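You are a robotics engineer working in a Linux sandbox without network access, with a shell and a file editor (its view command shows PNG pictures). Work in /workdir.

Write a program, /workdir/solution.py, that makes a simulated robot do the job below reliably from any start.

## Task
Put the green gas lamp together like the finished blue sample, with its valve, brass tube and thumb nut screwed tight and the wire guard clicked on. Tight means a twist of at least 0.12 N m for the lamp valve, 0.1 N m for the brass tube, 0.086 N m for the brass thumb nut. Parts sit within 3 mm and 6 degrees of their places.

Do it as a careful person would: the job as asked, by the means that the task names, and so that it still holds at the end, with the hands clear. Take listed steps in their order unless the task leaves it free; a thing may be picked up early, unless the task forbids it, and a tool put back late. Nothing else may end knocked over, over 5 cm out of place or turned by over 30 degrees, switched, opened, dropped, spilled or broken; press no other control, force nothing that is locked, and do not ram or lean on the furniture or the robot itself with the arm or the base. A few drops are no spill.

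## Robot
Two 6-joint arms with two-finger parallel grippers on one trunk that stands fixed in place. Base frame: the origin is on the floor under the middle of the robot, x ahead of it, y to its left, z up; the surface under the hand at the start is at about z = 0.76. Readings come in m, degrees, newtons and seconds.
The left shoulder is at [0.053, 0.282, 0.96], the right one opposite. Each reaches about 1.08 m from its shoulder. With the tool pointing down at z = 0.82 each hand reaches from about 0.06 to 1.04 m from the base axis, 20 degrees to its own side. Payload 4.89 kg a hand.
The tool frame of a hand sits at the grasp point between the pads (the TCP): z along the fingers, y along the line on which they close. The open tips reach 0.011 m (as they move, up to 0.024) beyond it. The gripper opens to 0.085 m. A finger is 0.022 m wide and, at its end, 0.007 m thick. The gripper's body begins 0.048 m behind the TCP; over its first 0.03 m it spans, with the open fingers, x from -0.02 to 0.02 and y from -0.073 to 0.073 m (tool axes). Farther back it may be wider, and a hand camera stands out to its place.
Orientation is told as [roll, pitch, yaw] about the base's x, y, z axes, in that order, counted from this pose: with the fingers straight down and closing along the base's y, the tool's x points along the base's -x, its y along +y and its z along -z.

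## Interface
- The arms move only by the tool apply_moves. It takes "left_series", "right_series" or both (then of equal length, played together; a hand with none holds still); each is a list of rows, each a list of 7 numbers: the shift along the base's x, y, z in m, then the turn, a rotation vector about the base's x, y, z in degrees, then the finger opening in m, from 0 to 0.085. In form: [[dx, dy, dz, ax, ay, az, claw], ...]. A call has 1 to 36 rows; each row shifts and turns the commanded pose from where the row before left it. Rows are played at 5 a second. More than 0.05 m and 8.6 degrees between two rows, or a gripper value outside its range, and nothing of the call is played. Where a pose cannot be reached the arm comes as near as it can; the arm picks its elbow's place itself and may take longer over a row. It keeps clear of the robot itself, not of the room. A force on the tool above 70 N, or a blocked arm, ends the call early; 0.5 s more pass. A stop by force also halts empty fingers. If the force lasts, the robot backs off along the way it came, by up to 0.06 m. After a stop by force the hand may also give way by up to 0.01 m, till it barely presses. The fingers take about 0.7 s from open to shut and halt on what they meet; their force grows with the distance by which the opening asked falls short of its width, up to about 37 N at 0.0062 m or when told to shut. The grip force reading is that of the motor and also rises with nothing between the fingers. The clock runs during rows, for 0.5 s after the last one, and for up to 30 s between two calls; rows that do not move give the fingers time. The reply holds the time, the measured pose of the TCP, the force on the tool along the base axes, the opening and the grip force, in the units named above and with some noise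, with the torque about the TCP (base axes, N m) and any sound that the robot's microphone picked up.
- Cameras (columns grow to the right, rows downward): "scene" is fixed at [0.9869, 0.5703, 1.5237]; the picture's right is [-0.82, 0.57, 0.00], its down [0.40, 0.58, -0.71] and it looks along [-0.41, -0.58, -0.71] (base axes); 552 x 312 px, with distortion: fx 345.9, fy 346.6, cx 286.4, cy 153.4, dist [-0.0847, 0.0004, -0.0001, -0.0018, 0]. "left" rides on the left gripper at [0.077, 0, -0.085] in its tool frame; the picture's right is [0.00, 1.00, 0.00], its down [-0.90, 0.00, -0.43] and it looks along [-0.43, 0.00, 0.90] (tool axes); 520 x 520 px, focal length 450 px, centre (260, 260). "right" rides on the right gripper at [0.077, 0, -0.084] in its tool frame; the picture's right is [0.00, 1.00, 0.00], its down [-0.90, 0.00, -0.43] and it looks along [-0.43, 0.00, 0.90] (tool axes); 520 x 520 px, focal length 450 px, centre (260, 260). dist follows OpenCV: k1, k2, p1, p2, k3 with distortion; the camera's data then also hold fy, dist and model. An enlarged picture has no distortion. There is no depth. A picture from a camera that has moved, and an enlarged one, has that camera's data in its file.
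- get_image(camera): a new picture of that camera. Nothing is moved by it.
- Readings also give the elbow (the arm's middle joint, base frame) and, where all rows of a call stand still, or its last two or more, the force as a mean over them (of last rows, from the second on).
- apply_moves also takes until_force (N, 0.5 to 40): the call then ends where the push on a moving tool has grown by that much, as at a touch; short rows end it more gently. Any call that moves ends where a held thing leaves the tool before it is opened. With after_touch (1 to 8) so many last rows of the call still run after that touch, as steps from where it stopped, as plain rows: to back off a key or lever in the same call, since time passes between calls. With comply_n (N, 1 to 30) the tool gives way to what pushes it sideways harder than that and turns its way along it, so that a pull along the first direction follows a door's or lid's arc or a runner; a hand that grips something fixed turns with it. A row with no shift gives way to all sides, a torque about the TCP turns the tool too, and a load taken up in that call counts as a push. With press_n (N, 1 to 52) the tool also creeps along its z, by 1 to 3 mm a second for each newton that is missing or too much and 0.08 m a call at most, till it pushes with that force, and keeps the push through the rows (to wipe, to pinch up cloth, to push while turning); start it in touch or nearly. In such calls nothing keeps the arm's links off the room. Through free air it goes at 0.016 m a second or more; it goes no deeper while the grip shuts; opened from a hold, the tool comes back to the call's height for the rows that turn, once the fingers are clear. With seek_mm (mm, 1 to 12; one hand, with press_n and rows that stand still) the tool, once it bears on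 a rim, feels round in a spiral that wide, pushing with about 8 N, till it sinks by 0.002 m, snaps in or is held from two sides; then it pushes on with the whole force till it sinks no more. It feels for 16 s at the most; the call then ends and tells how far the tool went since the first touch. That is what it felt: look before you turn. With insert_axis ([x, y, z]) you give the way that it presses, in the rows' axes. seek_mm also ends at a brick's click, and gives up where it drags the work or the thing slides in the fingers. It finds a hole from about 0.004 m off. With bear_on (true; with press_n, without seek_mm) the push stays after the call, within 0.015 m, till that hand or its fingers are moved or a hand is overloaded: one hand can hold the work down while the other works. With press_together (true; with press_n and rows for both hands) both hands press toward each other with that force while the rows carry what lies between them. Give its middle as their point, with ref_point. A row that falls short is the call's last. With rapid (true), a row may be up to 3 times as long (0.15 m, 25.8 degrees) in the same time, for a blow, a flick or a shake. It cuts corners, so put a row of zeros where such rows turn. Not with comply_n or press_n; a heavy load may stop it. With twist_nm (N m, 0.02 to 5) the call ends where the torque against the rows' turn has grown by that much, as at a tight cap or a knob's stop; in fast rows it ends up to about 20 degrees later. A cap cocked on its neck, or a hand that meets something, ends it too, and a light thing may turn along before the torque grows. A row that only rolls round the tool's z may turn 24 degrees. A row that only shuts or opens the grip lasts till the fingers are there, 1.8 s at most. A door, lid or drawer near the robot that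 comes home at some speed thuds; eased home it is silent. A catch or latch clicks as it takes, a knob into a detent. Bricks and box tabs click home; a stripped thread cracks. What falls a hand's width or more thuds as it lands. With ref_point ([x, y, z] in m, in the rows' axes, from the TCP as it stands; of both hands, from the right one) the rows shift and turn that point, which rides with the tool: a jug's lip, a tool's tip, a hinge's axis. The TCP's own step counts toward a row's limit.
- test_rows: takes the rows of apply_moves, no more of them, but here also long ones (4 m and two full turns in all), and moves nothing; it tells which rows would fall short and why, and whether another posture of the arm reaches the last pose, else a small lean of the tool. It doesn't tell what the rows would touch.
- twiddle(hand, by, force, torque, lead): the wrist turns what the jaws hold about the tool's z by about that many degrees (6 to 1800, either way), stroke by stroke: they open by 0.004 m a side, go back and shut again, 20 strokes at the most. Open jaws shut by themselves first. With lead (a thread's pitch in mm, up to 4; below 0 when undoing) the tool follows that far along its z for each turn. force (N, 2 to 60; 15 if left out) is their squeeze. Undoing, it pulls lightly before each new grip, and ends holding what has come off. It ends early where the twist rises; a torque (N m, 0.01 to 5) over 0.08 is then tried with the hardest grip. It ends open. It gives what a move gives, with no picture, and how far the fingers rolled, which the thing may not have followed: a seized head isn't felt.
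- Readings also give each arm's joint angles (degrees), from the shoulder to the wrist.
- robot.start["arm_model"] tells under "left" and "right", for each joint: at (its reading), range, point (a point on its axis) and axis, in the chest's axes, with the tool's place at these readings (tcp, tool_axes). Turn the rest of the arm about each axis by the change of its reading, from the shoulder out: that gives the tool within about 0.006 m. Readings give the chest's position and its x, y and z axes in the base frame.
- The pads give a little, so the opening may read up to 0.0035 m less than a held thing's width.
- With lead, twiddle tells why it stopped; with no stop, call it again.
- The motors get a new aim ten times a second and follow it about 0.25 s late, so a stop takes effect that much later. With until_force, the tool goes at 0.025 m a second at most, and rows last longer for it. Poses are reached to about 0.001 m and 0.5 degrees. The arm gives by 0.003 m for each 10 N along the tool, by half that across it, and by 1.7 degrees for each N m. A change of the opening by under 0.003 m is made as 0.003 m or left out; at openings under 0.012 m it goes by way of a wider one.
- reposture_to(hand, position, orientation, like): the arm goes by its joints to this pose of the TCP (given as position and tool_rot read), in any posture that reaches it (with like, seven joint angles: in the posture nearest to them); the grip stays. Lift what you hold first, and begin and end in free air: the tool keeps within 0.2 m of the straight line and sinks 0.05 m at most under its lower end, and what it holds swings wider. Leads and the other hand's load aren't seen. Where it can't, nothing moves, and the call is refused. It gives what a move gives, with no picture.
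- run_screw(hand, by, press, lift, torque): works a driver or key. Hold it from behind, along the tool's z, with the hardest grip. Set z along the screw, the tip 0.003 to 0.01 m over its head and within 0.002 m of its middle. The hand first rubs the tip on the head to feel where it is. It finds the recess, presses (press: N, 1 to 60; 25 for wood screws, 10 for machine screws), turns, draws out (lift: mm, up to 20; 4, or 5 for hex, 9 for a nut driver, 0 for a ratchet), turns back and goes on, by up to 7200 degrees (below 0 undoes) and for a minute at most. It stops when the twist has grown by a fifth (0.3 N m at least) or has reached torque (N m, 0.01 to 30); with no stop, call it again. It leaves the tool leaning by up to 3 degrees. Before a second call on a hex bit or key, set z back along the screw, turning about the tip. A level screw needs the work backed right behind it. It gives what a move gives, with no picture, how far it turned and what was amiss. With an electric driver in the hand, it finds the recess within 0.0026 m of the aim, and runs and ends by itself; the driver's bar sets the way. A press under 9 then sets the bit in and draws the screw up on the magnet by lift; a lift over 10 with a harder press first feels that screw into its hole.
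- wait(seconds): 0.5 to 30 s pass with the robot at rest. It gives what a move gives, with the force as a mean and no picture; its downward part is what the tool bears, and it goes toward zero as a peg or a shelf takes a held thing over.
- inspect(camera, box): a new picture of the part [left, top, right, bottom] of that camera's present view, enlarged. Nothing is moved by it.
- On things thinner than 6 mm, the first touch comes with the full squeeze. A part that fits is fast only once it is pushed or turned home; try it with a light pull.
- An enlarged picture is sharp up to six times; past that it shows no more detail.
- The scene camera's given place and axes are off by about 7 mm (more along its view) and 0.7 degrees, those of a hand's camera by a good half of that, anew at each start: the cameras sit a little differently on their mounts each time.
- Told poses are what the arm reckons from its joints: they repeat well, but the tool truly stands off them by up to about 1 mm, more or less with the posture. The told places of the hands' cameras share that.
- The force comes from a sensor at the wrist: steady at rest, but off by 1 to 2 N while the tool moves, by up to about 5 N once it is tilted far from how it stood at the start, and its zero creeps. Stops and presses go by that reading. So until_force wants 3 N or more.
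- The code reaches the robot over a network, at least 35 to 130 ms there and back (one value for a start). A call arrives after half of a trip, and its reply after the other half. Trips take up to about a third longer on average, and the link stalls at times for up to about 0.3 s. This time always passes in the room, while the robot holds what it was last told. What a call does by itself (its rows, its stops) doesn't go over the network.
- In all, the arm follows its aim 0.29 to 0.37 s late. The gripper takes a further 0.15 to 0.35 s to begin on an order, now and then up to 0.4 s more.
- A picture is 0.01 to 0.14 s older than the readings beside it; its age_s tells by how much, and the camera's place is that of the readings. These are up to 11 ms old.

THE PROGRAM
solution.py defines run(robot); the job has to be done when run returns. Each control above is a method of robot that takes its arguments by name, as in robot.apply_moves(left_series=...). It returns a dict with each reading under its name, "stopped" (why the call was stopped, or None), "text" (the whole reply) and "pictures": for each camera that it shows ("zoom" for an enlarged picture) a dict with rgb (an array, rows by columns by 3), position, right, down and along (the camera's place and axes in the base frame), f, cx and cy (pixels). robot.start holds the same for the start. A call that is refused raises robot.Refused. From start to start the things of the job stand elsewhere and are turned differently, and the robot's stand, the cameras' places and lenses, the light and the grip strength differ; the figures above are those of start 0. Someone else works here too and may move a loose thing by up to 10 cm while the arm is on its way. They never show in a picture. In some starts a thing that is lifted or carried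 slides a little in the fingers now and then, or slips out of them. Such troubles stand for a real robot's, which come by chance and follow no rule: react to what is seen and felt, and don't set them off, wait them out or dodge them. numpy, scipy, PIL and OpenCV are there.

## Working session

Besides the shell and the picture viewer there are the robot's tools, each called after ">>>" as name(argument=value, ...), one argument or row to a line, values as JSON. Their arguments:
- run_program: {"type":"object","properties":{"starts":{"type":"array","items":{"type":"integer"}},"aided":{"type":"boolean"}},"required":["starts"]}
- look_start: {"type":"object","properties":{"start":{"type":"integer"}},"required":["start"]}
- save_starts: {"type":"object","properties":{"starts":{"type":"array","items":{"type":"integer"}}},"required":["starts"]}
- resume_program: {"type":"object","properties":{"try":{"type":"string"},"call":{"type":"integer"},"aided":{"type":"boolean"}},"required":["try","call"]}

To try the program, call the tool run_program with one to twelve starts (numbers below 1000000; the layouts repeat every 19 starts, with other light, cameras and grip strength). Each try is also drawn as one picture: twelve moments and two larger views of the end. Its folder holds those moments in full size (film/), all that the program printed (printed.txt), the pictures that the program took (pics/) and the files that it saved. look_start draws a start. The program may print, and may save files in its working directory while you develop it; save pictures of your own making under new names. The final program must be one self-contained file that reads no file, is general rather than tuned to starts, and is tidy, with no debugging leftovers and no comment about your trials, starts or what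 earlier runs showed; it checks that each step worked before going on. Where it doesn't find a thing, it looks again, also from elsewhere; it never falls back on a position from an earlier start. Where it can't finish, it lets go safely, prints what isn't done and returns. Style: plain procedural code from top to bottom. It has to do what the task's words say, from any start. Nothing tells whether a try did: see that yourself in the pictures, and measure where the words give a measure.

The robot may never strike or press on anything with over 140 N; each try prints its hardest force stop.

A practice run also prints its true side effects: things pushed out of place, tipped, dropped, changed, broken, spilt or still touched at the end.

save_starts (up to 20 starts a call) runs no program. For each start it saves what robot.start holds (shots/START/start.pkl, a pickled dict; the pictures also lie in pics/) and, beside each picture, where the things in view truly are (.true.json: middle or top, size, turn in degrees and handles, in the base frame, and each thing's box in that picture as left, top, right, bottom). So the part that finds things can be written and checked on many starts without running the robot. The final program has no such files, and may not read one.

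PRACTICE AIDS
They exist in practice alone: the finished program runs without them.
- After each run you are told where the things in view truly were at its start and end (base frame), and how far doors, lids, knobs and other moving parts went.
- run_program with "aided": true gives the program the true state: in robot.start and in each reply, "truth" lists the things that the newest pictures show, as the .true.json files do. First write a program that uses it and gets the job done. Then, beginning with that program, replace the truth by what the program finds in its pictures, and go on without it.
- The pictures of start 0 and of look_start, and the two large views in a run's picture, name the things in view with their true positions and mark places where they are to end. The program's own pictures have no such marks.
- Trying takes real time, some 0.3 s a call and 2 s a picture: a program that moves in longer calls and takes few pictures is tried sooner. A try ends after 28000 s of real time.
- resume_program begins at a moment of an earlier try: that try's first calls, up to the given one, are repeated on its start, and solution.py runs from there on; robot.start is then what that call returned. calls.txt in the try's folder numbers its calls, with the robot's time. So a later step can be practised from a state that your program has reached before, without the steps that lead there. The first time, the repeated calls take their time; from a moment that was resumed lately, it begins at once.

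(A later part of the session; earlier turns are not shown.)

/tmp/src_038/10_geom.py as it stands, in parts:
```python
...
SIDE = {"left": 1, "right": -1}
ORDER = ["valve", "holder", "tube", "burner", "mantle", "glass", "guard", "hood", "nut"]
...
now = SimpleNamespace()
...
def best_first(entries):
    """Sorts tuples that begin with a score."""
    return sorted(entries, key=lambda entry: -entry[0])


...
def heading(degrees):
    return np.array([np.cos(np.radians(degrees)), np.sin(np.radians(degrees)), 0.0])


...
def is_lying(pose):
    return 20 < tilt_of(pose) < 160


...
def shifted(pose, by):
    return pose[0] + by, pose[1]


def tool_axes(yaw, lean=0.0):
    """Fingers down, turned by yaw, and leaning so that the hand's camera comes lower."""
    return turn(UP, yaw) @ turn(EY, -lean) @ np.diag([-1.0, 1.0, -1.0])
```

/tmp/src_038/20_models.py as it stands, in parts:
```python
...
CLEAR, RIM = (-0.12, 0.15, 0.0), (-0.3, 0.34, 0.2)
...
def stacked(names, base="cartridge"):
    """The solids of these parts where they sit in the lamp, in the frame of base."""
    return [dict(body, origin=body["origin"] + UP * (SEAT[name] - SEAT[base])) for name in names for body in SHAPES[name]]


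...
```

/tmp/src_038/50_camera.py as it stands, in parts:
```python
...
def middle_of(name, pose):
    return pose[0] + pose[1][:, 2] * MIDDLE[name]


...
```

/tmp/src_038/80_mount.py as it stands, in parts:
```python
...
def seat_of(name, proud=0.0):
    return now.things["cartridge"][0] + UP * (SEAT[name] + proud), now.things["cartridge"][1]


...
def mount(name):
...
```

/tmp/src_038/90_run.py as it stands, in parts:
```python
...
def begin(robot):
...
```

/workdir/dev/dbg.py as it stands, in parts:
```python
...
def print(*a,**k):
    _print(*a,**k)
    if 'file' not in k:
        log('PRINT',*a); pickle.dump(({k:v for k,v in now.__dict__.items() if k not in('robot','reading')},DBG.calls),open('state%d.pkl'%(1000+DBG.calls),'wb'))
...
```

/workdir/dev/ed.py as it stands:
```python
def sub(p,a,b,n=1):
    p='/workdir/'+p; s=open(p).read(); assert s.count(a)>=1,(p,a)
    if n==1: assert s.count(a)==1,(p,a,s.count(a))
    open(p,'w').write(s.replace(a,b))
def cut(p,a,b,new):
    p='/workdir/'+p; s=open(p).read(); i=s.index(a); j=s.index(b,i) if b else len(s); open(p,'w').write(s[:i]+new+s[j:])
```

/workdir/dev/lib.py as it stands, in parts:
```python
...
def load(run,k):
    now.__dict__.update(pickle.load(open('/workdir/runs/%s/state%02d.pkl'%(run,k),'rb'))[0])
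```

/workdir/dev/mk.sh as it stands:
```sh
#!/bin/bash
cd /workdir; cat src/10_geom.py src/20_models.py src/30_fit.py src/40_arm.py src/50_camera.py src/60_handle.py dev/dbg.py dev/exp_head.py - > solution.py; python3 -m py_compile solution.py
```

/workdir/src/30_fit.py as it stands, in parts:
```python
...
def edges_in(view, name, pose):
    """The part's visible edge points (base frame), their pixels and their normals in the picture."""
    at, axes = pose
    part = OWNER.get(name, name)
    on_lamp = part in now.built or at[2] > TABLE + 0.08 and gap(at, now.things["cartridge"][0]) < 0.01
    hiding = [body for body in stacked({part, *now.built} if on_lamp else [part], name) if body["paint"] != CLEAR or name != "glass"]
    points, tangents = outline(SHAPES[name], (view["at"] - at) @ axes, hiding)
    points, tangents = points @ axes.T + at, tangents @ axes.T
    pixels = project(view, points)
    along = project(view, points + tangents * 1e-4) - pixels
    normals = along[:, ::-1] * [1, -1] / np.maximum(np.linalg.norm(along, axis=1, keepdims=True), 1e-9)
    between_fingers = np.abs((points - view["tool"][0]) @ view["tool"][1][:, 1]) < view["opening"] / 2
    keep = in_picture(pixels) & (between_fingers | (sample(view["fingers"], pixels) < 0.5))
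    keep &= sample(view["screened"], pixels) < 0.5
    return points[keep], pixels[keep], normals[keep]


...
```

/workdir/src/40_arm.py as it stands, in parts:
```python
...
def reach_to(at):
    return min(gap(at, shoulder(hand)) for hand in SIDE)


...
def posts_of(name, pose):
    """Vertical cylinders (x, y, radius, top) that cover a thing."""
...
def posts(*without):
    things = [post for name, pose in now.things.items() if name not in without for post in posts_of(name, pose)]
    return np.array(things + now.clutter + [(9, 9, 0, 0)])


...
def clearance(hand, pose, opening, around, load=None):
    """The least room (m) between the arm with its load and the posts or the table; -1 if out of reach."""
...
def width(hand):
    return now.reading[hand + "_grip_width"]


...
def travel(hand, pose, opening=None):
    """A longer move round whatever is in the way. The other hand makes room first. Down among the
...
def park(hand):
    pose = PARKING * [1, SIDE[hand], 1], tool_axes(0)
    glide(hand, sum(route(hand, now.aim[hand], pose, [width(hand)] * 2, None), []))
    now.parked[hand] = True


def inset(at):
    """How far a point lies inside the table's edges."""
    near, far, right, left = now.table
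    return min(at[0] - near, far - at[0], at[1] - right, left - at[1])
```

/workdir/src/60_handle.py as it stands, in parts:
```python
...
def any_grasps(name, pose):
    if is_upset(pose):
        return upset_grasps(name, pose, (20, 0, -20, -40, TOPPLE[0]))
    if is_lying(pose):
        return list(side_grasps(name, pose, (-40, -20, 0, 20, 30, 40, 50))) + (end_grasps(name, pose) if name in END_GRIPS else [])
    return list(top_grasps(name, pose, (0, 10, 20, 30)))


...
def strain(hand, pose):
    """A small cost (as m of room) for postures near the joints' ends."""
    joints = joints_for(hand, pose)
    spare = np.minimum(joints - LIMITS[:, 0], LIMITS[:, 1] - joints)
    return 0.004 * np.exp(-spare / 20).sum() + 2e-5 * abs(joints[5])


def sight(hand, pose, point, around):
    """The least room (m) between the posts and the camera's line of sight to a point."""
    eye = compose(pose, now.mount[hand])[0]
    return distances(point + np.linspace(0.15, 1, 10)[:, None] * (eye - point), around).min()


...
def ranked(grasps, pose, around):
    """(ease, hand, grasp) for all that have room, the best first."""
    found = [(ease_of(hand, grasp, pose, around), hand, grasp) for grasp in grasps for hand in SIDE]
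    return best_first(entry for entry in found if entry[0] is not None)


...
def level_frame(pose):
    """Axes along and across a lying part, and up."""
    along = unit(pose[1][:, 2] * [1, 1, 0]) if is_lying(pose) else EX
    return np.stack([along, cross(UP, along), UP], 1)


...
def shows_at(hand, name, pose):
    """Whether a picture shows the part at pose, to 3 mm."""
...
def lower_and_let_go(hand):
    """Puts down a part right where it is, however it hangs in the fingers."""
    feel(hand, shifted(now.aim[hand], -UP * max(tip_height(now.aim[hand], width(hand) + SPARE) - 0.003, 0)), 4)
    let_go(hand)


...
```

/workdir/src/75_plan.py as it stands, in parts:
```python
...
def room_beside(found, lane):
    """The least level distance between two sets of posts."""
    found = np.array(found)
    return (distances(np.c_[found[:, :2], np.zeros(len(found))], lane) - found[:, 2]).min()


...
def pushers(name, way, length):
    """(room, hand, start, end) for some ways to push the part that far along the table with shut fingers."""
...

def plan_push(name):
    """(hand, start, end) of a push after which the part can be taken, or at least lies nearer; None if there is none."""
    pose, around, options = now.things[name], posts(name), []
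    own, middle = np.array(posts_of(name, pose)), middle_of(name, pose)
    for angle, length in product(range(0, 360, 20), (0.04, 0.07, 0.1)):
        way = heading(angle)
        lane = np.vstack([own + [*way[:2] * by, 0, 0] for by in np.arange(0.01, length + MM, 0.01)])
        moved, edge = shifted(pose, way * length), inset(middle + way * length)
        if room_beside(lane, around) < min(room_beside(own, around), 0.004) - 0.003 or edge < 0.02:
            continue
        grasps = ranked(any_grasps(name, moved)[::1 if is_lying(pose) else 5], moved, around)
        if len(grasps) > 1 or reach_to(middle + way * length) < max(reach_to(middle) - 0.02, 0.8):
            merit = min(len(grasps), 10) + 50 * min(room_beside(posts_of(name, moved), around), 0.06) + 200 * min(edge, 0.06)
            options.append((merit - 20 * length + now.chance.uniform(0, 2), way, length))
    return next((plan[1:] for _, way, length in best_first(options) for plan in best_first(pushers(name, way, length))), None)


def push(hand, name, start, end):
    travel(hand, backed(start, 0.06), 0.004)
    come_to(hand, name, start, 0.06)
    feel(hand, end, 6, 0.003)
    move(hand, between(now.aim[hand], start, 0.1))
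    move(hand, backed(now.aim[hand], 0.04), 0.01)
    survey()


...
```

```bash
cd /workdir && cat dev/build.py dev/dbg.py
```

```text
"""build.py plain | dbg [stop=K] | resume RUNDIR K [stop=K]"""
import sys,glob,pickle,base64,py_compile,os
os.chdir('/workdir'); s=''.join(open(f).read() for f in sorted(glob.glob('src/*.py'))); a=sys.argv[1:]
if a[0]!='plain':
    s+=open('dev/dbg.py').read()
    if a[0]=='resume':
        st,calls=pickle.load(open('%s/state%02d.pkl'%(a[1],int(a[2])),'rb'))
        s+='DBG.skip=%s; DBG.calls=%d; DBG.state=%r\n'%(a[2],calls,base64.b64encode(pickle.dumps(st)).decode()); print('resume at call',calls)
    for x in a:
        if x.startswith('stop='): s+='DBG.%s\n'%x
        if x.startswith('extra='): s+=open(x[6:]).read()
open('solution.py','w').write(s); py_compile.compile('solution.py',doraise=True); print(len(s.split('\n')),'lines')
import symtable,builtins
_t=symtable.symtable(s,'s','exec'); _g={x.get_name() for x in _t.get_symbols() if x.is_assigned() or x.is_imported() or x.is_namespace()}; _used=set()
def walk(t):
    for x in t.get_symbols():
        if x.is_global() and x.is_referenced():
            _used.add(x.get_name())
            if x.get_name() not in _g and not hasattr(builtins,x.get_name()): print('UNDEFINED',x.get_name(),'in',t.get_name())
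    for c in t.get_children(): walk(c)
walk(_t)
if a[0]=='plain': print('unused',_g-_used-{'run'})


# ---- DEBUG
import pickle, base64, time as _time, traceback
np.set_printoptions(precision=4,suppress=True,linewidth=200)
DBG=SimpleNamespace(calls=0,shot=0,step=0,truth={},f=None,skip=0,stop=None,state=None,t0=_time.time())
NAMES={'green gas cartridge':'cartridge','glass holder':'holder','clay burner':'burner','gas mantle':'mantle','lamp glass':'glass','green lamp hood':'hood','lamp valve':'valve','brass tube':'tube','wire guard':'guard','brass thumb nut':'nut','finished blue gas lamp':'sample'}
def log(*a):
    if DBG.f is None: DBG.f=open('log.txt','w')
    print('[%3d %6.1f]'%(DBG.calls,now.reading['t']),*a,file=DBG.f,flush=True)
class Proxy:
    def __init__(s,r): s.r=r; s.start=r.start; s.Refused=r.Refused
    def __getattr__(s,k):
        def f(**a):
            DBG.calls+=1; r=getattr(s.r,k)(**a)
            for t in r.get('truth') or []: DBG.truth[NAMES.get(t['name'],t['name'])]=t
            if k in('apply_moves','twiddle'):
                ex=[l for l in r['text'].split('\n') if l and not l.startswith(('left','right','chest','t:'))]
                h=a.get('hand') or ('left' if 'left_series' in a else 'right')
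                if ex or 'press_n' in a or 'twist_nm' in a: log('    ',k,h[0],{q:v for q,v in a.items() if 'series' not in q and q!='hand'},r[h+'_position'],'yaw',r[h+'_tool_rot'][2],'F',r[h+'_ft_force'],'T',r[h+'_torque'],'w',r[h+'_grip_width'],' / '.join(ex).replace('the force on the tool changed by as much as was asked','TOUCH')[:(60 if 'as was asked' in r['text'] and 'heard' not in r['text'] else 400)])
            if k=='wait': log('     wait',r['left_torque'][2],r['right_torque'][2])
            return r
        return f
def overlay(view,name,pose):
    DBG.shot+=1
    img=view['rgb'][:,:,::-1].copy()
    for p in edges_in(view,name,pose)[1]: cv2.circle(img,tuple(np.round(p*4).astype(int)),4,(0,255,255),-1,cv2.LINE_AA,2)
    for k in ('fingers','screened'):
        cs,_=cv2.findContours(view[k].astype(np.uint8),cv2.RETR_LIST,cv2.CHAIN_APPROX_SIMPLE); cv2.drawContours(img,cs,-1,(255,0,255),1)
    cv2.imwrite('o%03d_%s.jpg'%(DBG.shot,name),img)
_refine=refine; DBG.fits=[]
def refine(views,name,pose,*a,**k):
    p,m=_refine(views,name,pose,*a,**k)
    if 'hues' not in views[0]: DBG.fits.append((views[0],name,p,m))
    return p,m
def _looks(fn):
    g=globals()[fn]
    def w(h,name,pose,*a):
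        DBG.fits=[]; r='-'; t0=_time.process_time()
        try: r=g(h,name,pose,*a); return r
        finally:
            if DBG.fits:
                q,DBG.fits=DBG.fits,[]; v,n,p,m=max(q,key=lambda e:e[3]); overlay(v,n,p); t=DBG.truth.get(n)
                log('   o%03d %s %s'%(DBG.shot,fn,n),r if fn=='shows_at' else '',p[0],'d',((middle_of(n,p)-middle_of(n,pose))*1000).round(1),turn_between(pose[1],p[1]).round(0),'m',' '.join('%.2f'%e[3] for e in q)[:40],'cpu %.1f'%(_time.process_time()-t0),('true %s tilt %s'%(t['centre'],t['tilt'])) if t else '')
    globals()[fn]=w
for _f in ('measure','shows_at','sighting'): _looks(_f)
def _trace(fn,fmt,after=None):
    g=globals()[fn]
    def w(*a,**k):
        if fmt: log(' ',fn,fmt(*a,**k))
        r=g(*a,**k)
        if after: log(' ',fn,'->',after(r,*a,**k))
        return r
    w.__name__=fn; globals()[fn]=w
_pp=lambda p:'%s tilt %.0f head %.0f'%(p[0].round(3),tilt_of(p),np.degrees(np.arctan2(p[1][1,2 if is_lying(p) else 0],p[1][0,2 if is_lying(p) else 0])))
_trace('pick',lambda h,n,g:'%s %s %s lean %.0f'%(h,n,_pp(now.things[n]),180-tilt_of(tool_for(now.things[n],g[1]))),lambda r,h,n,g:'%s w %.1f'%(r,width(h)*1000))
_trace('push',lambda h,n,a,b:'%s %s %s by %s lean %.0f'%(h,n,_pp(now.things[n]),((b[0]-a[0])*1000).round(),180-tilt_of(a)),lambda r,h,n,a,b:_pp(now.things[n]) if n in now.things else 'lost')
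_trace('set_down',lambda h,p:_pp(p))
_ch=check_hold
def check_hold(h):
    a=now.load[h][1]; DBG.fits=[]
    try: r=_ch(h)
    finally: q,DBG.fits=DBG.fits,[]
    b=now.load[h][1]; v,n,p,m=next((e for e in q if np.allclose(compose(tool(h),b)[0],e[2][0])),max(q,key=lambda e:e[3])); overlay(v,n,p); t=DBG.truth.get(n)
    log('  o%03d check_hold'%DBG.shot,n,r,'m',np.round([e[3] for e in q],2),'moved',((b[0]-a[0])*1000).round(1),'rot',turn_between(a[1],b[1]).round(1),'held',(b[0]*1000).round(1),'fit',p[0],('true %s tilt %s'%(t['centre'],t['tilt'])) if t else ''); return r
_trace('choose_spot',None,lambda r:'%s from %s blocking %s'%(r,now.things['cartridge'][0],in_the_way(r)))
_trace('touch_table',None,lambda r,h:'%s rise %.2f'%(h,now.rise[h]*1000))
_trace('calibrate',None,lambda r,h:'%s %s %s'%(h,(now.mount[h][0]*1000).round(2),Rotation.from_matrix(now.mount[h][1]).as_rotvec(degrees=True).round(2)))
_yaws=lambda *a:' '.join('%s %s'%(n,DBG.truth[n]['yaw']) for n in now.built if n in DBG.truth)
_trace('turn_tight',None,lambda r,h,a,z:'%.3f zero %.3f proud %.1f'%(r,z,now.proud*1000)); _trace('is_on_lamp',None,lambda r,n:r); _trace('tighten',lambda n:n+' '+_yaws(),_yaws); _trace('put_on',lambda n:n); _trace('empty_hands',lambda:'')
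_feel=feel
def feel(hand,pose,force,step=0.002):
    r=_feel(hand,pose,force,step); log('    feel',r,'left',((tool(hand)[0]-pose[0])*1000).round(2)); return r
_locate=locate
def locate(views,wanted):
    th=_locate(views,wanted); DBG.ns=getattr(DBG,'ns',0)+1
    for i,v in enumerate(views): cv2.imwrite('s%d_%d.jpg'%(DBG.ns,i),v['rgb'][:,:,::-1])
    pickle.dump(([{k:v[k] for k in ('at','axes','f','centre','rgb','tool','opening')}|dict(fingers=v['fingers']>0) for v in views],wanted,list(now.built),dict(DBG.truth)),open('survey%d.pkl'%DBG.ns,'wb'))
    log('  table',np.array(now.table),' | '.join('%s %s%s'%(n,(middle_of(n,p)[:2]*1000).round().astype(int),' L'*int(is_lying(p))+(' err %.0f'%(gap(middle_of(n,p),DBG.truth[n]['centre'])*1000) if n in DBG.truth and n in ORDER else '')) for n,p in th.items()))
    return th
_lsq=least_squares
def least_squares(f,x,**k):
    r=_lsq(f,x,**k); DBG.res=r.fun[6:].reshape(-1,3)/[1,1,.04]; DBG.x=r.x; return r
_trace('calibrate',None,lambda r,h:'shift %s rot %s res %s depth %s'%((DBG.x[:3]*1000).round(1),np.degrees(DBG.x[3:6]).round(2),np.abs(DBG.res[:,:2]).mean(0).round(2),DBG.res[:,2].round(1)))
_persist=persist
def persist(step,*a):
    DBG.step+=1
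    if DBG.step<DBG.skip: return
    if DBG.step==DBG.skip:
        now.__dict__.update(pickle.loads(base64.b64decode(DBG.state)))
    pickle.dump(({k:v for k,v in now.__dict__.items() if k not in('robot','reading')},DBG.calls),open('state%02d.pkl'%DBG.step,'wb'))
    if DBG.stop and DBG.step>=DBG.stop: raise Setback('debug stop')
    log('STEP',DBG.step,step.__name__,a,'real %.0f'%(_time.time()-DBG.t0)); return _persist(step,*a)
_print=print
def print(*a,**k):
    _print(*a,**k)
    if 'file' not in k:
        log('PRINT',*a); pickle.dump(({k:v for k,v in now.__dict__.items() if k not in('robot','reading')},DBG.calls),open('state%d.pkl'%(1000+DBG.calls),'wb'))
_run=run
def run(robot):
    try:
        _run(Proxy(robot))
        if DBG.truth:
            old=dict(DBG.truth); DBG.truth.clear(); now.robot.get_image(camera='scene'); c=np.array(DBG.truth.get('holder',old['holder'])['centre'])
            log('FINAL',' | '.join('%s%s %s t%s'%(n,'' if n in DBG.truth else '(old)',np.round((np.array(t['centre'])-c)*1000).astype(int),t['tilt']) for n,t in (old|DBG.truth).items() if n in ORDER))
    finally: log('END real %.0f'%(_time.time()-DBG.t0))
_begin=begin
def begin(robot):
    if not DBG.skip: return _begin(robot)
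    now.robot=robot; now.__dict__.update(pickle.loads(base64.b64decode(DBG.state))); now.reading=robot.r.wait(seconds=0.5)
```

```bash
cd /workdir && cat dev/lib.py dev/lg.py dev/ed.py dev/mont.py exp/push.py; ls runs | tail -30; ls runs/038_start66 | head -20; ls runs/038_start66 | wc -l
```

```text
import glob,pickle,sys
exec(''.join(open(f).read() for f in sorted(glob.glob('/workdir/src/*.py'))))
np.set_printoptions(precision=4,suppress=True,linewidth=200)
def load(run,k):
    now.__dict__.update(pickle.load(open('/workdir/runs/%s/state%02d.pkl'%(run,k),'rb'))[0])
"""lg.py RUNDIR [from-call [to-call]] : compact log"""
import sys,re
d=sys.argv[1]; a=int(sys.argv[2]) if len(sys.argv)>2 else 0; b=int(sys.argv[3]) if len(sys.argv)>3 else 1e9
tw=[]
for l in open(d+'/log.txt'):
    m=re.match(r'\[ *(\d+) +([\d.]+)\] +(.*)',l.rstrip())
    if not m or not a<=int(m[1])<=b: continue
    t=re.sub(r'; the commanded.*','',m[3]); t=re.sub(r'\s+',' ',t).replace('[ ','[').replace(' ]',']').replace('apply_moves','mv').replace("'",'')
    if 'press_n: 5}' in t and 'heard' not in t: tw.append(re.search(r'T \[.*, (.*?)\]',t)[1]); continue
    if tw: print('      twists',' '.join(tw)); tw=[]
    if 'TOUCH' in t: t=re.sub(r' T \[.*?\]| stopped in.*','',t)
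    print(m[1],t[:330 if 'twiddle' in t else 210])
def sub(p,a,b,n=1):
    p='/workdir/'+p; s=open(p).read(); assert s.count(a)>=1,(p,a)
    if n==1: assert s.count(a)==1,(p,a,s.count(a))
    open(p,'w').write(s.replace(a,b))
def cut(p,a,b,new):
    p='/workdir/'+p; s=open(p).read(); i=s.index(a); j=s.index(b,i) if b else len(s); open(p,'w').write(s[:i]+new+s[j:])
import sys,cv2,numpy as np
def mont(files,out,cols=3,size=520):
    ims=[]
    for f in files:
        i=cv2.imread(f) if isinstance(f,str) else f
        s=size/max(i.shape[:2]); i=cv2.resize(i,None,fx=s,fy=s,interpolation=cv2.INTER_AREA if s<1 else cv2.INTER_CUBIC)
        c=np.zeros((size,size,3),np.uint8); c[:i.shape[0],:i.shape[1]]=i[:size,:size]
        if isinstance(f,str): cv2.putText(c,f.split('/')[-1][:-4],(4,14),0,0.45,(0,255,255),1)
        ims.append(c)
    while len(ims)%cols: ims.append(ims[0]*0)
    cv2.imwrite(out,np.vstack([np.hstack(ims[r:r+cols]) for r in range(0,len(ims),cols)]))
if __name__=='__main__':
    mont(sys.argv[3:],'/workdir/pics/m.png',int(sys.argv[1]),int(sys.argv[2]))

_persist2=persist
def persist(step,*a):
    _persist2(step,*a)
    if DBG.step==19:
        for name in ('nut','guard','hood','glass'):
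            try:
                plan=plan_push(name)
                if plan: push(plan[0],name,*plan[1:])
                else: log('no push',name)
            except Setback as e: log('PUSH failed',e); empty_hands()
        raise Setback('debug stop')
034_start56
035_start38
035_start46
035_start52
035_start55
036_start38
036_start46
036_start55
037_start46
038_start57
038_start58
038_start59
038_start60
038_start61
038_start62
038_start63
038_start64
038_start65
038_start66
038_start67
038_start68
039_start66
040_start66
041_start66
042_start66
043_start66
044_start66
045_start65
046_start65
047_start57
calls.txt
film
film.png
log.txt
o001_nut.jpg
o002_nut.jpg
o003_nut.jpg
o004_nut.jpg
o005_nut.jpg
o006_nut.jpg
o007_nut.jpg
o008_nut.jpg
o009_nut.jpg
o010_nut.jpg
o011_holder.jpg
o012_holder.jpg
o013_holder.jpg
o014_holder.jpg
o015_holder.jpg
o016_holder.jpg
138
```

```bash
cd /workdir; grep -n "STEP" runs/038_start66/log.txt | tail -10; python3 dev/lg.py runs/038_start66 | sed -n '/STEP 19/,$p' | grep -v twists | cut -c1-230 | head -70; ls runs/038_start66/film runs/038_start66/pics | head -30
```

```text
70:[118  332.4] STEP 14 make_room ('nut',) real 558
71:[118  332.4] STEP 15 mount ('valve',) real 558
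119:[200  546.5] STEP 16 mount ('holder',) real 765
131:[218  586.8] STEP 17 mount ('tube',) real 812
169:[283  756.0] STEP 18 mount ('burner',) real 1016
194:[318  839.0] STEP 19 mount ('mantle',) real 1116
206:[334  873.2] STEP 20 mount ('glass',) real 1151
218:[353  920.8] STEP 21 mount ('guard',) real 1200
238:[383  987.0] STEP 22 mount ('hood',) real 1279
250:[400 1023.2] STEP 23 mount ('nut',) real 1316
318 STEP 19 mount (mantle,) real 1116
318 put_on mantle
318 pick right mantle [0.644 -0.178 0.76] tilt 0 head 0 lean 0
321 o069 measure mantle [0.6445 -0.1778 0.7599] d [0. 0.2 -0.1] [-0. 0. 0.] m 0.63 0.09 0.11 cpu 0.1 true [0.644, -0.178, 0.776] tilt 0
323 feel False left [0.32 -0.41 0.32]
324 o070 shows_at mantle True [0.6448 -0.1776 0.76] d [0.1 0.1 -0.] [0. -1. -0.] m 0.75 0.74 0.39 0.63 cpu 0.1 true [0.644, -0.178, 0.776] tilt 0
326 pick -> True w 20.4
328 o071 measure burner [0.7607 0.0019 0.9192] d [1.4 1.7 0.2] [0. 0. -0.] m 0.95 0.12 0.13 cpu 0.2 true [0.761, 0.002, 0.93] tilt 0
329 o072 check_hold mantle True m [0.59 0.62 0.64 0.61 0.63] moved [-0.6 0.1 0.7] rot [-0.1 -0.5 -0.] held [-0.4 0.1 30.3] fit [0.7941 -0.0423 0.9537] true [0.794, -0.042, 0.971] tilt 0
331 mv r {until_force: 4} [0.7604, 0.0018, 0.9598] yaw -49.7 F [0.6, 0.0, 1.2] w 0.0204
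331 feel True left [0.02 -0.33 7.86]
334 o073 shows_at mantle True [0.7601 0.0025 0.931] d [-0.7 0.6 1.5] [-0. -0. -0.] m 0.61 0.61 0.61 0.61 cpu 0.3 true [0.76, 0.002, 0.946] tilt 0
334 STEP 20 mount (glass,) real 1151
334 put_on glass
334 pick left glass [0.68 0.278 0.76] tilt 0 head 0 lean 0
339 o074 measure glass [0.6803 0.2784 0.7597] d [-0.1 0.3 -0.3] [-0. -0. 0.] m 0.76 0.09 0.11 cpu 0.1 true [0.68, 0.278, 0.799] tilt 0
341 feel False left [-0.3 -0.19 0.28]
342 o075 shows_at glass True [0.6801 0.2783 0.7597] d [-0.2 -0.1 -0.4] [-0. 0. -0.] m 0.66 0.66 0.19 0.18 cpu 0.1 true [0.68, 0.278, 0.799] tilt 0
344 pick -> True w 49.6
346 o076 measure holder [0.7606 0.0022 0.8897] d [-0.1 0.3 -0.3] [-0. -0. 0.] m 0.84 0.26 0.24 cpu 0.4 true [0.761, 0.002, 0.898] tilt 0
347 o077 check_hold glass True m [0.88 0.89 0.89 0.89 0.64] moved [0.2 0.4 0.3] rot [0. 0. 0.] held [-0.1 0.4 65.5] fit [0.7879 0.05 0.9778] true [0.788, 0.05, 1.017] tilt 1
350 mv l {until_force: 4} [0.762, 0.0019, 0.9583] yaw 60.0 F [0.5, -0.3, 1.3] w 0.0496
350 feel True left [1.07 -0.05 7.93]
353 o078 shows_at glass True [0.762 0.0018 0.8931] d [1.3 -0.3 0.1] [-0. 0. 0.] m 0.28 0.75 0.29 0.30 cpu 0.3 true [0.762, 0.002, 0.932] tilt 0
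353 STEP 21 mount (guard,) real 1200
353 put_on guard
353 pick left guard [0.66 0.16 0.76] tilt 0 head -150 lean 0
356 o079 measure guard [0.6566 0.1584 0.7606] d [-3.4 -1.6 0.6] [-0. 0. 0.] m 0.80 0.56 0.58 0.48 cpu 1.3 true [0.656, 0.158, 0.817] tilt 0
358 feel False left [-0.18 0.01 -0.34]
359 o080 shows_at boss True [0.6568 0.1582 0.7599] d [-0.3 0.2 -0.1] [-0. -0. -0.] m 0.79 0.83 0.55 0.68 cpu 0.2
361 pick -> True w 18.0
363 o081 measure holder [0.7606 0.0023 0.8901] d [-0. 0.1 0.1] [-0. 0. 0.] m 0.83 0.31 0.17 cpu 0.4 true [0.761, 0.002, 0.898] tilt 0
364 o082 check_hold guard True m [0.8 0.79 0.79 0.56 0.56] moved [0.1 -0.5 -0.2] rot [0.1 -0.3 -0.1] held [0. -0.5 109.9] fit [0.7884 0.0492 0.9857] true [0.788, 0.049, 1.043] tilt 0
367 mv l {until_force: 4} [0.7601, 0.0024, 1.0049] yaw 59.8 F [0.5, -0.2, 0.5] w 0.018
367 feel True left [-0.09 -0.15 8.51]
370 o083 shows_at boss True [0.7606 0.0024 0.8955] d [-0.3 -0.6 0.8] [0. -0. 0.] m 0.77 0.76 0.76 0.58 cpu 0.3
372 o084 measure boss [0.7605 0.0022 0.8947] d [-0.1 -0.1 0.1] [-0. -0. 0.] m 0.76 0.34 0.24 cpu 0.3
374 feel False left [-0.3 -0. -0.34]
376 mv l {press_n: 12} [0.7604, 0.0021, 1.0044] yaw 39.8 F [-0.3, 0.5, 13.4] T [0.08, 0.17, -0.01] w 0.018
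377 mv l {press_n: 22} [0.7612, 0.0017, 1.0043] yaw 39.8 F [-0.9, 0.8, 21.1] T [0.07, 0.12, 0.0] w 0.018
378 mv l {press_n: 32} [0.7606, 0.0018, 1.0024] yaw 39.9 F [-1.4, 1.6, 29.0] T [0.04, 0.16, 0.02] w 0.018 heard: snap
379 mv l {press_n: 1} [0.7608, 0.0017, 1.0024] yaw 39.9 F [-0.3, 0.5, -0.2] T [-0.08, -0.07, 0.02] w 0.018
380 mv l {press_n: 1} [0.7608, 0.0017, 1.0024] yaw 39.9 F [0.1, 0.6, 2.4] T [-0.11, 0.01, 0.01] w 0.018
383 o085 shows_at boss True [0.7606 0.0021 0.8938] d [-0.2 -0.3 0.8] [0. -0. 0.] m 0.74 0.73 0.55 0.58 cpu 0.3
383 STEP 22 mount (hood,) real 1279
383 put_on hood
383 pick left hood [0.848 0.212 0.76] tilt 0 head -0 lean 0
387 o086 measure hood [0.8475 0.2128 0.7598] d [-0.3 0.5 -0.1] [0. 0. -0.] m 0.92 0.12 0.06 0.20 0.17 0.17 cpu 0.3 true [0.847, 0.212, 0.771] tilt 0
389 feel False left [-0.01 -0.36 0.15]
390 o087 shows_at hood True [0.8475 0.2126 0.7598] d [-0. -0.2 -0.] [0. -0. -0.] m 0.94 0.95 0.26 0.30 cpu 0.1 true [0.847, 0.212, 0.771] tilt 0
392 pick -> True w 20.8
394 o088 measure boss [0.7609 0.0021 0.8932] d [0.4 -0.1 0.2] [0. 0. -0.] m 0.74 0.34 0.19 cpu 0.3
395 o089 check_hold hood True m [0.96 0.96 0.94 0.96 0.95] moved [0. 0.1 0.3] rot [0.2 -0. -0.] held [-0.1 0.1 35.8] fit [0.7874 0.0499 1.0209] true [0.787, 0.049, 1.032] tilt 0
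397 mv l {until_force: 4} [0.7606, 0.0013, 1.0157] yaw 59.8 F [0.6, -0.1, 1.0] w 0.0204
397 feel True left [-0.26 -0.63 7.32]
400 o090 shows_at hood True [0.7604 0.0013 0.9801] d [-0.4 -0.7 -0.6] [-0. -0. 0.] m 0.91 0.91 0.42 0.56 cpu 0.6 true [0.76, 0.001, 0.991] tilt 0
400 STEP 23 mount (nut,) real 1316
400 put_on nut
400 pick right nut [0.627 -0.291 0.76] tilt 0 head 0 lean 0
404 o091 measure nut [0.6266 -0.2913 0.7603] d [0. 0.1 0.3] [-0. 0. -0.] m 0.76 0.24 0.30 0.55 0.21 0.19 cpu 0.2 true [0.626, -0.292, 0.766] tilt 0
406 feel False left [0.32 -0.5 -0.29]
407 o092 shows_at nut True [0.6262 -0.2915 0.7607] d [-0.3 -0.2 0.7] [-0. 1. 0.] m 0.89 0.89 0.43 0.36 cpu 0.1 true [0.626, -0.292, 0.766] tilt 0
409 pick -> True w 22.0
411 o093 measure stud [0.7604 0.0018 1.0021] d [-0.5 -0.3 0.1] [-0. -0. 0.] m 0.72 0.63 0.11 cpu 0.1
412 o094 check_hold nut True m [0.81 0.79 0.8 0.8 0.8] moved [-0.2 0.1 -0.] rot [0.2 0.6 0.] held [0.1 0.1 26.5] fit [0.7328 0.0495 1.0233] true [0.733, 0.049, 1.03] tilt 1
414 mv r {until_force: 4} [0.7605, 0.0022, 1.0334] yaw 119.9 F [0.8, 0.5, 1.7] w 0.022
414 feel True left [0.11 0.34 8.34]
416 mv r {press_n: 1} [0.7607, 0.0022, 1.0331] yaw 30.3 F [1.3, 0.0, 1.0] T [0.02, 0.12, -0.01] w 0.022
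419 o095 shows_at nut True [0.7604 0.0019 1.0072] d [0.1 0.2 0.7] [-0. 1. -0.] m 0.96 0.96 0.96 0.67 cpu 0.4 true [0.761, 0.002, 1.013] tilt 0
419 tighten nut cartridge 171.0 valve 145.0 holder -38.0 tube -107.0 burner 84.0 mantle 171.0 glass 76.0 guard 105.0 hood -10.0 nut -145.0
runs/038_start66/film:
00_0s.png
01_70s.png
02_96s.png
03_147s.png
04_208s.png
05_320s.png
06_402s.png
07_572s.png
08_789s.png
09_1029s.png
10_1147s.png
11_1228s.png

runs/038_start66/pics:
000_left.json
000_left.png
000_right.json
000_right.png
000_scene.json
000_scene.png
004_left.json
004_left.png
006_left.json
006_left.png
010_right.json
010_right.png
013_right.json
013_right.png
028_zoom.json
```

```bash
cd /workdir && python3 dev/mont.py 3 500 runs/038_start66/o073_mantle.jpg runs/038_start66/o076_holder.jpg runs/038_start66/o078_glass.jpg runs/038_start66/o081_holder.jpg runs/038_start66/o088_boss.jpg runs/038_start66/o090_hood.jpg; ls runs/038_start66/state*; ls runs/038_start6[0-4]/state23.pkl; tail -3 runs/038_start66/log.txt | cut -c1-400
```

```text
runs/038_start66/state01.pkl
runs/038_start66/state02.pkl
runs/038_start66/state03.pkl
runs/038_start66/state04.pkl
runs/038_start66/state05.pkl
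runs/038_start66/state06.pkl
runs/038_start66/state07.pkl
runs/038_start66/state08.pkl
runs/038_start66/state09.pkl
runs/038_start66/state10.pkl
runs/038_start66/state11.pkl
runs/038_start66/state12.pkl
runs/038_start66/state13.pkl
runs/038_start66/state14.pkl
runs/038_start66/state1472.pkl
runs/038_start66/state15.pkl
runs/038_start66/state16.pkl
runs/038_start66/state17.pkl
runs/038_start66/state18.pkl
runs/038_start66/state19.pkl
runs/038_start66/state20.pkl
runs/038_start66/state21.pkl
runs/038_start66/state22.pkl
runs/038_start66/state23.pkl
runs/038_start60/state23.pkl
runs/038_start61/state23.pkl
runs/038_start62/state23.pkl
runs/038_start63/state23.pkl
runs/038_start64/state23.pkl
[472 1227.8] PRINT The lamp is put together.
[473 1227.8] FINAL holder [0 0 0] t0 | burner [ 0  0 32] t0 | mantle [-2 -9 51] t35 | glass [ 1 -1 34] t0 | hood [-1 -1 93] t0 | valve [  4   5 -20] t0 | tube [ 0  0 13] t0 | guard [ 0  0 52] t0 | nut [  0   0 110] t0
[473 1227.8] END real 1703
```

View /workdir/pics/m.png

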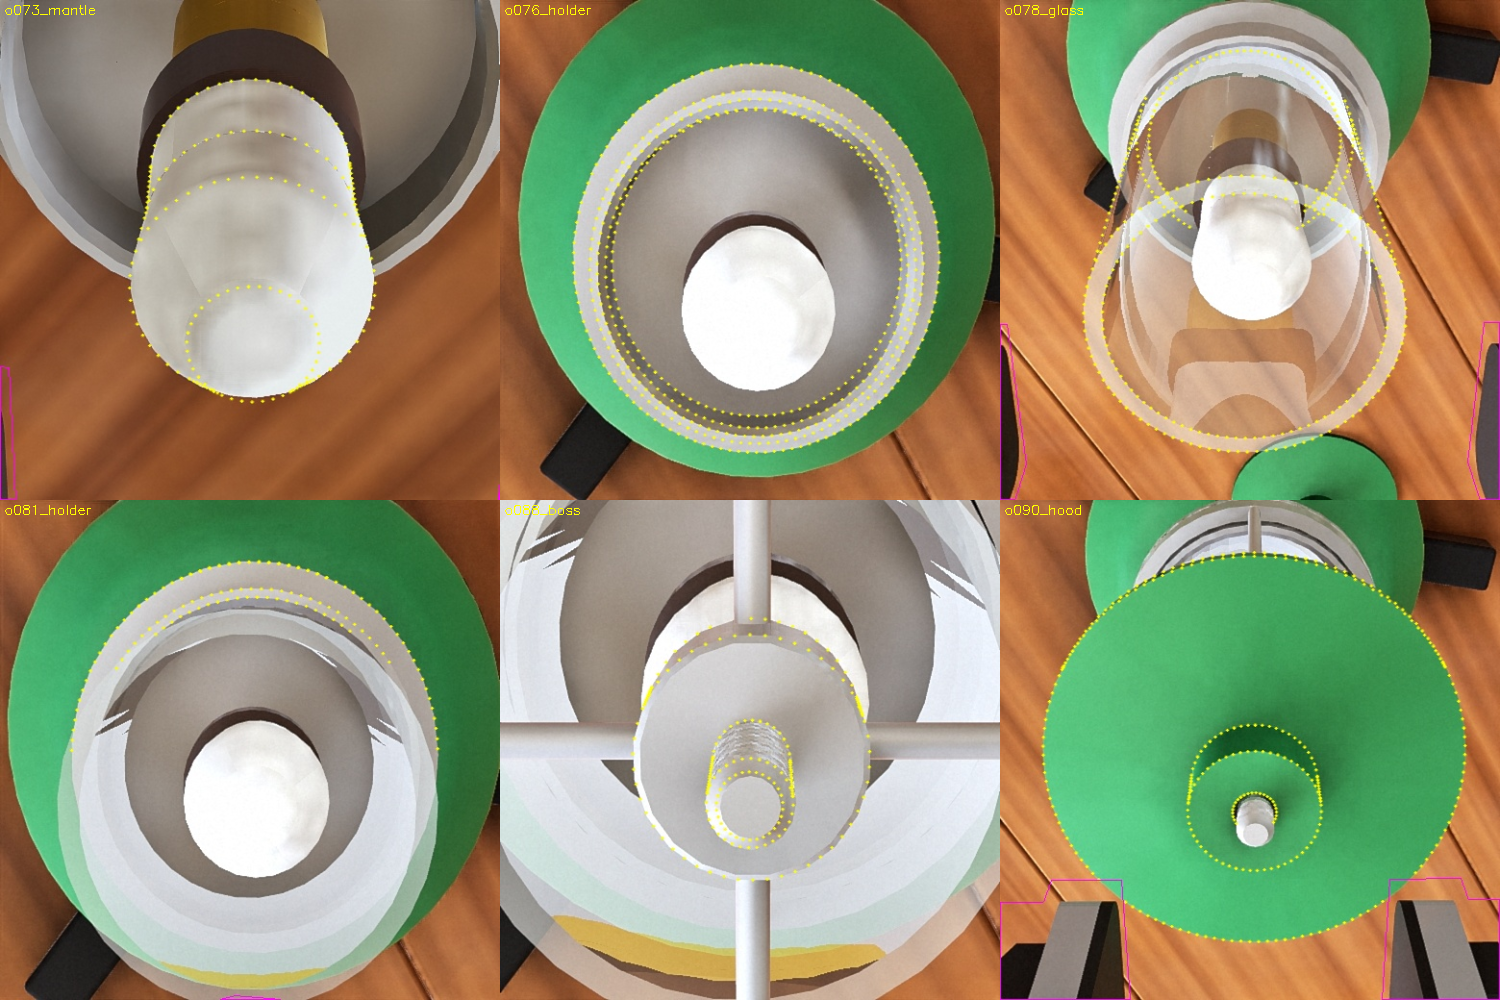

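```bash
cd /workdir && cat > /tmp/e1.py <<'E'
from ed import *
sub('src/30_fit.py','''    hiding = [body for body in stacked({part, *now.built} if on_lamp else [part], name) if body["paint"] != CLEAR or name != "glass"]
''','''    hiding = [body for body in stacked({part, *now.built} if on_lamp else [part], name)
              if body["paint"] != CLEAR or name not in ("glass", "mantle")]
''')
cut('src/75_plan.py','def plan_push(name):','def push(hand','''def outcome_of_push(pose, way, length):
    """How a push shifts a part. One that lies rolls across its axis till the fingers slide off it, unless it is pushed end on."""
    along, across, _ = level_frame(pose).T
    if not is_lying(pose) or abs(way @ across) < 0.25:
        return way * length
    return across * (way @ across) * min(length, 0.03 / max(abs(way @ along), 0.01))


def plan_push(name):
    """(hand, start, end) of a push after which the part can be taken, or at least lies nearer; None if there is none."""
    pose, around, options = now.things[name], posts(name), []
    own, middle = np.array(posts_of(name, pose)), middle_of(name, pose)
    for angle, length in product(range(0, 360, 20), (0.04, 0.07, 0.1)):
        way = level_frame(pose) @ heading(angle + 10)
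        by = outcome_of_push(pose, way, length)
        lane = np.vstack([own + [*by[:2] * share, 0, 0] for share in np.linspace(0.2, 1, 9)])
        moved, edge = shifted(pose, by), inset(middle + by)
        if room_beside(lane, around) < min(room_beside(own, around), 0.004) - 0.003 or edge < 0.02:
            continue
        grasps = ranked(any_grasps(name, moved)[::1 if is_lying(pose) else 5], moved, around)
        if len(grasps) > 1 or reach_to(middle + by) < max(reach_to(middle) - 0.02, 0.8):
            merit = min(len(grasps), 10) + 50 * min(room_beside(posts_of(name, moved), around), 0.06) + 200 * min(edge, 0.06)
            options.append((merit - 20 * length + now.chance.uniform(0, 2), way, length))
    return next((plan[1:] for _, way, length in best_first(options) for plan in best_first(pushers(name, way, length))), None)


''')
open('/workdir/src/80_mount.py','a').write('''

def mantle_is_straight():
    """The mantle only rests on the burner. Looks at it under the hood and through the glass, till it has shown from two sides."""
    pose, seen_from, options = seat_of("mantle"), [], []
    middle, around, beside_lamp = middle_of("mantle", pose), posts(), posts(*now.built)
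    for hand, yaw in product(SIDE, range(-180, 180, 20)):
        axes = tool_axes(yaw, 45)
        at = middle - axes @ (now.mount[hand][0] + now.mount[hand][1][:, 2] * 0.23), axes
        if clearance(hand, at, width(hand), around) > 0.02 and sight(hand, at, middle, beside_lamp) > 0.02:
            options.append((-strain(hand, at) - 0.005 * now.parked[hand], hand, yaw, at))
    for _, hand, yaw, at in best_first(options)[:8]:
        if all(abs(heading(yaw) @ heading(other)) < 0.8 for other in seen_from):
            travel(hand, at)
            seen_from += [yaw] * int(shows_at(hand, "mantle", pose))
        if len(seen_from) == 2:
            return True
    return False
''')
cut('src/90_run.py','def run(robot):',None,'''def run(robot):
    begin(robot)
    to_do = list(ORDER)
    try:
        persist(survey)
        for hand in sorted(SIDE, key=lambda hand: now.parked[hand]):
            persist(calibrate, hand)
        persist(survey)
        persist(bring_cartridge)
        for name in ORDER:
            persist(make_room, name)
        for name in ORDER:
            persist(mount, name)
            to_do.remove(name)
        if not persist(mantle_is_straight):
            to_do.append("mantle (it doesn't show straight on the burner)")
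    except Setback as setback:
        print(f"Giving up: {setback}.")
    for step in (empty_hands, put_hands_away):
        try:
            step()
        except Setback as setback:
            print(f"Setback while clearing the hands: {setback}.")
    print("Not done: " + ", ".join(to_do) + "." if to_do else "The lamp is put together.")
''')
sub('src/90_run.py','def persist(step','''def put_hands_away():
    for hand in SIDE:
        if now.load[hand]:
            lower_and_let_go(hand)
        if not now.parked[hand]:
            park(hand)


def persist(step''')
E
PYTHONPATH=dev python3 /tmp/e1.py && cat > /tmp/t1.py <<'E'
exec(open('/workdir/dev/lib.py').read())
for run in ['038_start%d'%k for k in (58,59,60,61,62,63,64,66,67,68)]:
    load(run,23); now.built.append('nut'); now.things['nut']=seat_of('nut'); now.reading={h+'_grip_width':0.036 for h in SIDE}
    pose=seat_of("mantle"); middle, around, beside_lamp = middle_of("mantle", pose), posts(), posts(*now.built); options=[]
    for hand, yaw in product(SIDE, range(-180, 180, 20)):
        axes = tool_axes(yaw, 45)
        at = middle - axes @ (now.mount[hand][0] + now.mount[hand][1][:, 2] * 0.23), axes
        if clearance(hand, at, width(hand), around) > 0.02 and sight(hand, at, middle, beside_lamp) > 0.02:
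            options.append((-strain(hand, at) - 0.005 * now.parked[hand], hand, yaw, at))
    print(run,middle.round(2),[(o[1][0],o[2]) for o in best_first(options)])
E
python3 /tmp/t1.py
```

```text
038_start58 [ 0.73 -0.05  0.95] [('l', -20), ('l', -40), ('l', 0), ('l', -60), ('l', -80), ('l', 20), ('l', -100), ('l', 40), ('l', -120), ('r', 20), ('r', 40), ('r', 0), ('r', 60), ('r', -20), ('r', 80), ('r', 100), ('r', -40), ('r', -60)]
038_start59 [0.76 0.   0.95] [('l', -20), ('l', -40), ('l', 0), ('l', -60), ('l', 20), ('l', -80), ('l', -100), ('l', 40), ('r', 20), ('r', 40), ('l', -120), ('r', 0), ('r', 60), ('l', 60), ('r', -20), ('r', 80), ('r', 100), ('r', -40), ('r', 120), ('r', -60)]
038_start60 [ 0.75 -0.02  0.95] [('l', -20), ('l', -40), ('l', 0), ('l', -60), ('l', -80), ('l', 20), ('l', -100), ('l', 40), ('r', 20), ('r', 40), ('l', -120), ('r', 0), ('r', 60), ('r', -20), ('r', 80), ('r', 100), ('r', -40), ('r', 120), ('r', -60)]
038_start61 [ 0.75 -0.02  0.95] [('l', -20), ('l', -40), ('l', 0), ('l', -60), ('l', -80), ('l', 20), ('l', -100), ('l', 40), ('r', 20), ('r', 40), ('l', -120), ('r', 0), ('r', 60), ('r', -20), ('l', 60), ('r', 80), ('r', 100), ('r', -40), ('r', 120), ('r', -60)]
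038_start62 [ 0.74 -0.02  0.95] [('l', -20), ('l', -40), ('l', 0), ('l', -60), ('l', -80), ('l', 20), ('l', -100), ('l', 40), ('r', 20), ('l', -120), ('r', 40), ('r', 0), ('r', 60), ('r', -20), ('l', 60), ('r', 80), ('r', 100), ('r', -40), ('r', 120), ('r', -60)]
038_start63 [ 0.75 -0.02  0.95] [('l', -20), ('l', -40), ('l', 0), ('l', -60), ('l', -80), ('l', 20), ('l', -100), ('l', 40), ('r', 20), ('r', 40), ('r', 0), ('l', -120), ('r', 60), ('r', -20), ('r', 80), ('l', 60), ('r', 100), ('r', -40), ('r', -60), ('r', 120)]
038_start64 [0.75 0.01 0.95] [('l', -20), ('l', -40), ('l', 0), ('l', -60), ('l', 20), ('l', -80), ('l', -100), ('l', 40), ('r', 20), ('l', -120), ('r', 40), ('l', 60), ('r', 0), ('r', 60), ('r', -20), ('r', 80), ('r', 100), ('r', -40), ('r', 120), ('r', -60)]
038_start66 [0.76 0.   0.95] [('l', -20), ('l', -40), ('l', 0), ('l', -60), ('l', 20), ('l', -80), ('l', -100), ('l', 40), ('r', 20), ('r', 40), ('r', 0), ('r', 60), ('l', -120), ('l', 60), ('r', -20), ('r', 80), ('r', -40), ('r', -60)]
038_start67 [ 0.75 -0.02  0.95] [('l', -20), ('l', -40), ('l', 0), ('l', -60), ('l', -80), ('l', 20), ('l', -100), ('l', 40), ('r', 20), ('r', 40), ('r', 0), ('l', -120), ('r', 60), ('r', -20), ('r', 80), ('l', 60), ('r', 100), ('r', -40), ('r', -60), ('r', 120)]
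038_start68 [0.73 0.02 0.95] [('l', -20), ('l', -40), ('l', 0), ('l', -60), ('l', 20), ('l', -80), ('l', -100), ('l', 40), ('l', -120), ('r', 20), ('l', 60), ('r', 40), ('r', 0), ('r', 60), ('r', 80), ('r', -20), ('r', 100), ('r', -40), ('r', 120), ('r', -60)]
```

```bash
cd /workdir && python3 dev/build.py dbg && rm -rf /tmp/src_048 && cp -r src /tmp/src_048
```

```text
1971 lines
```

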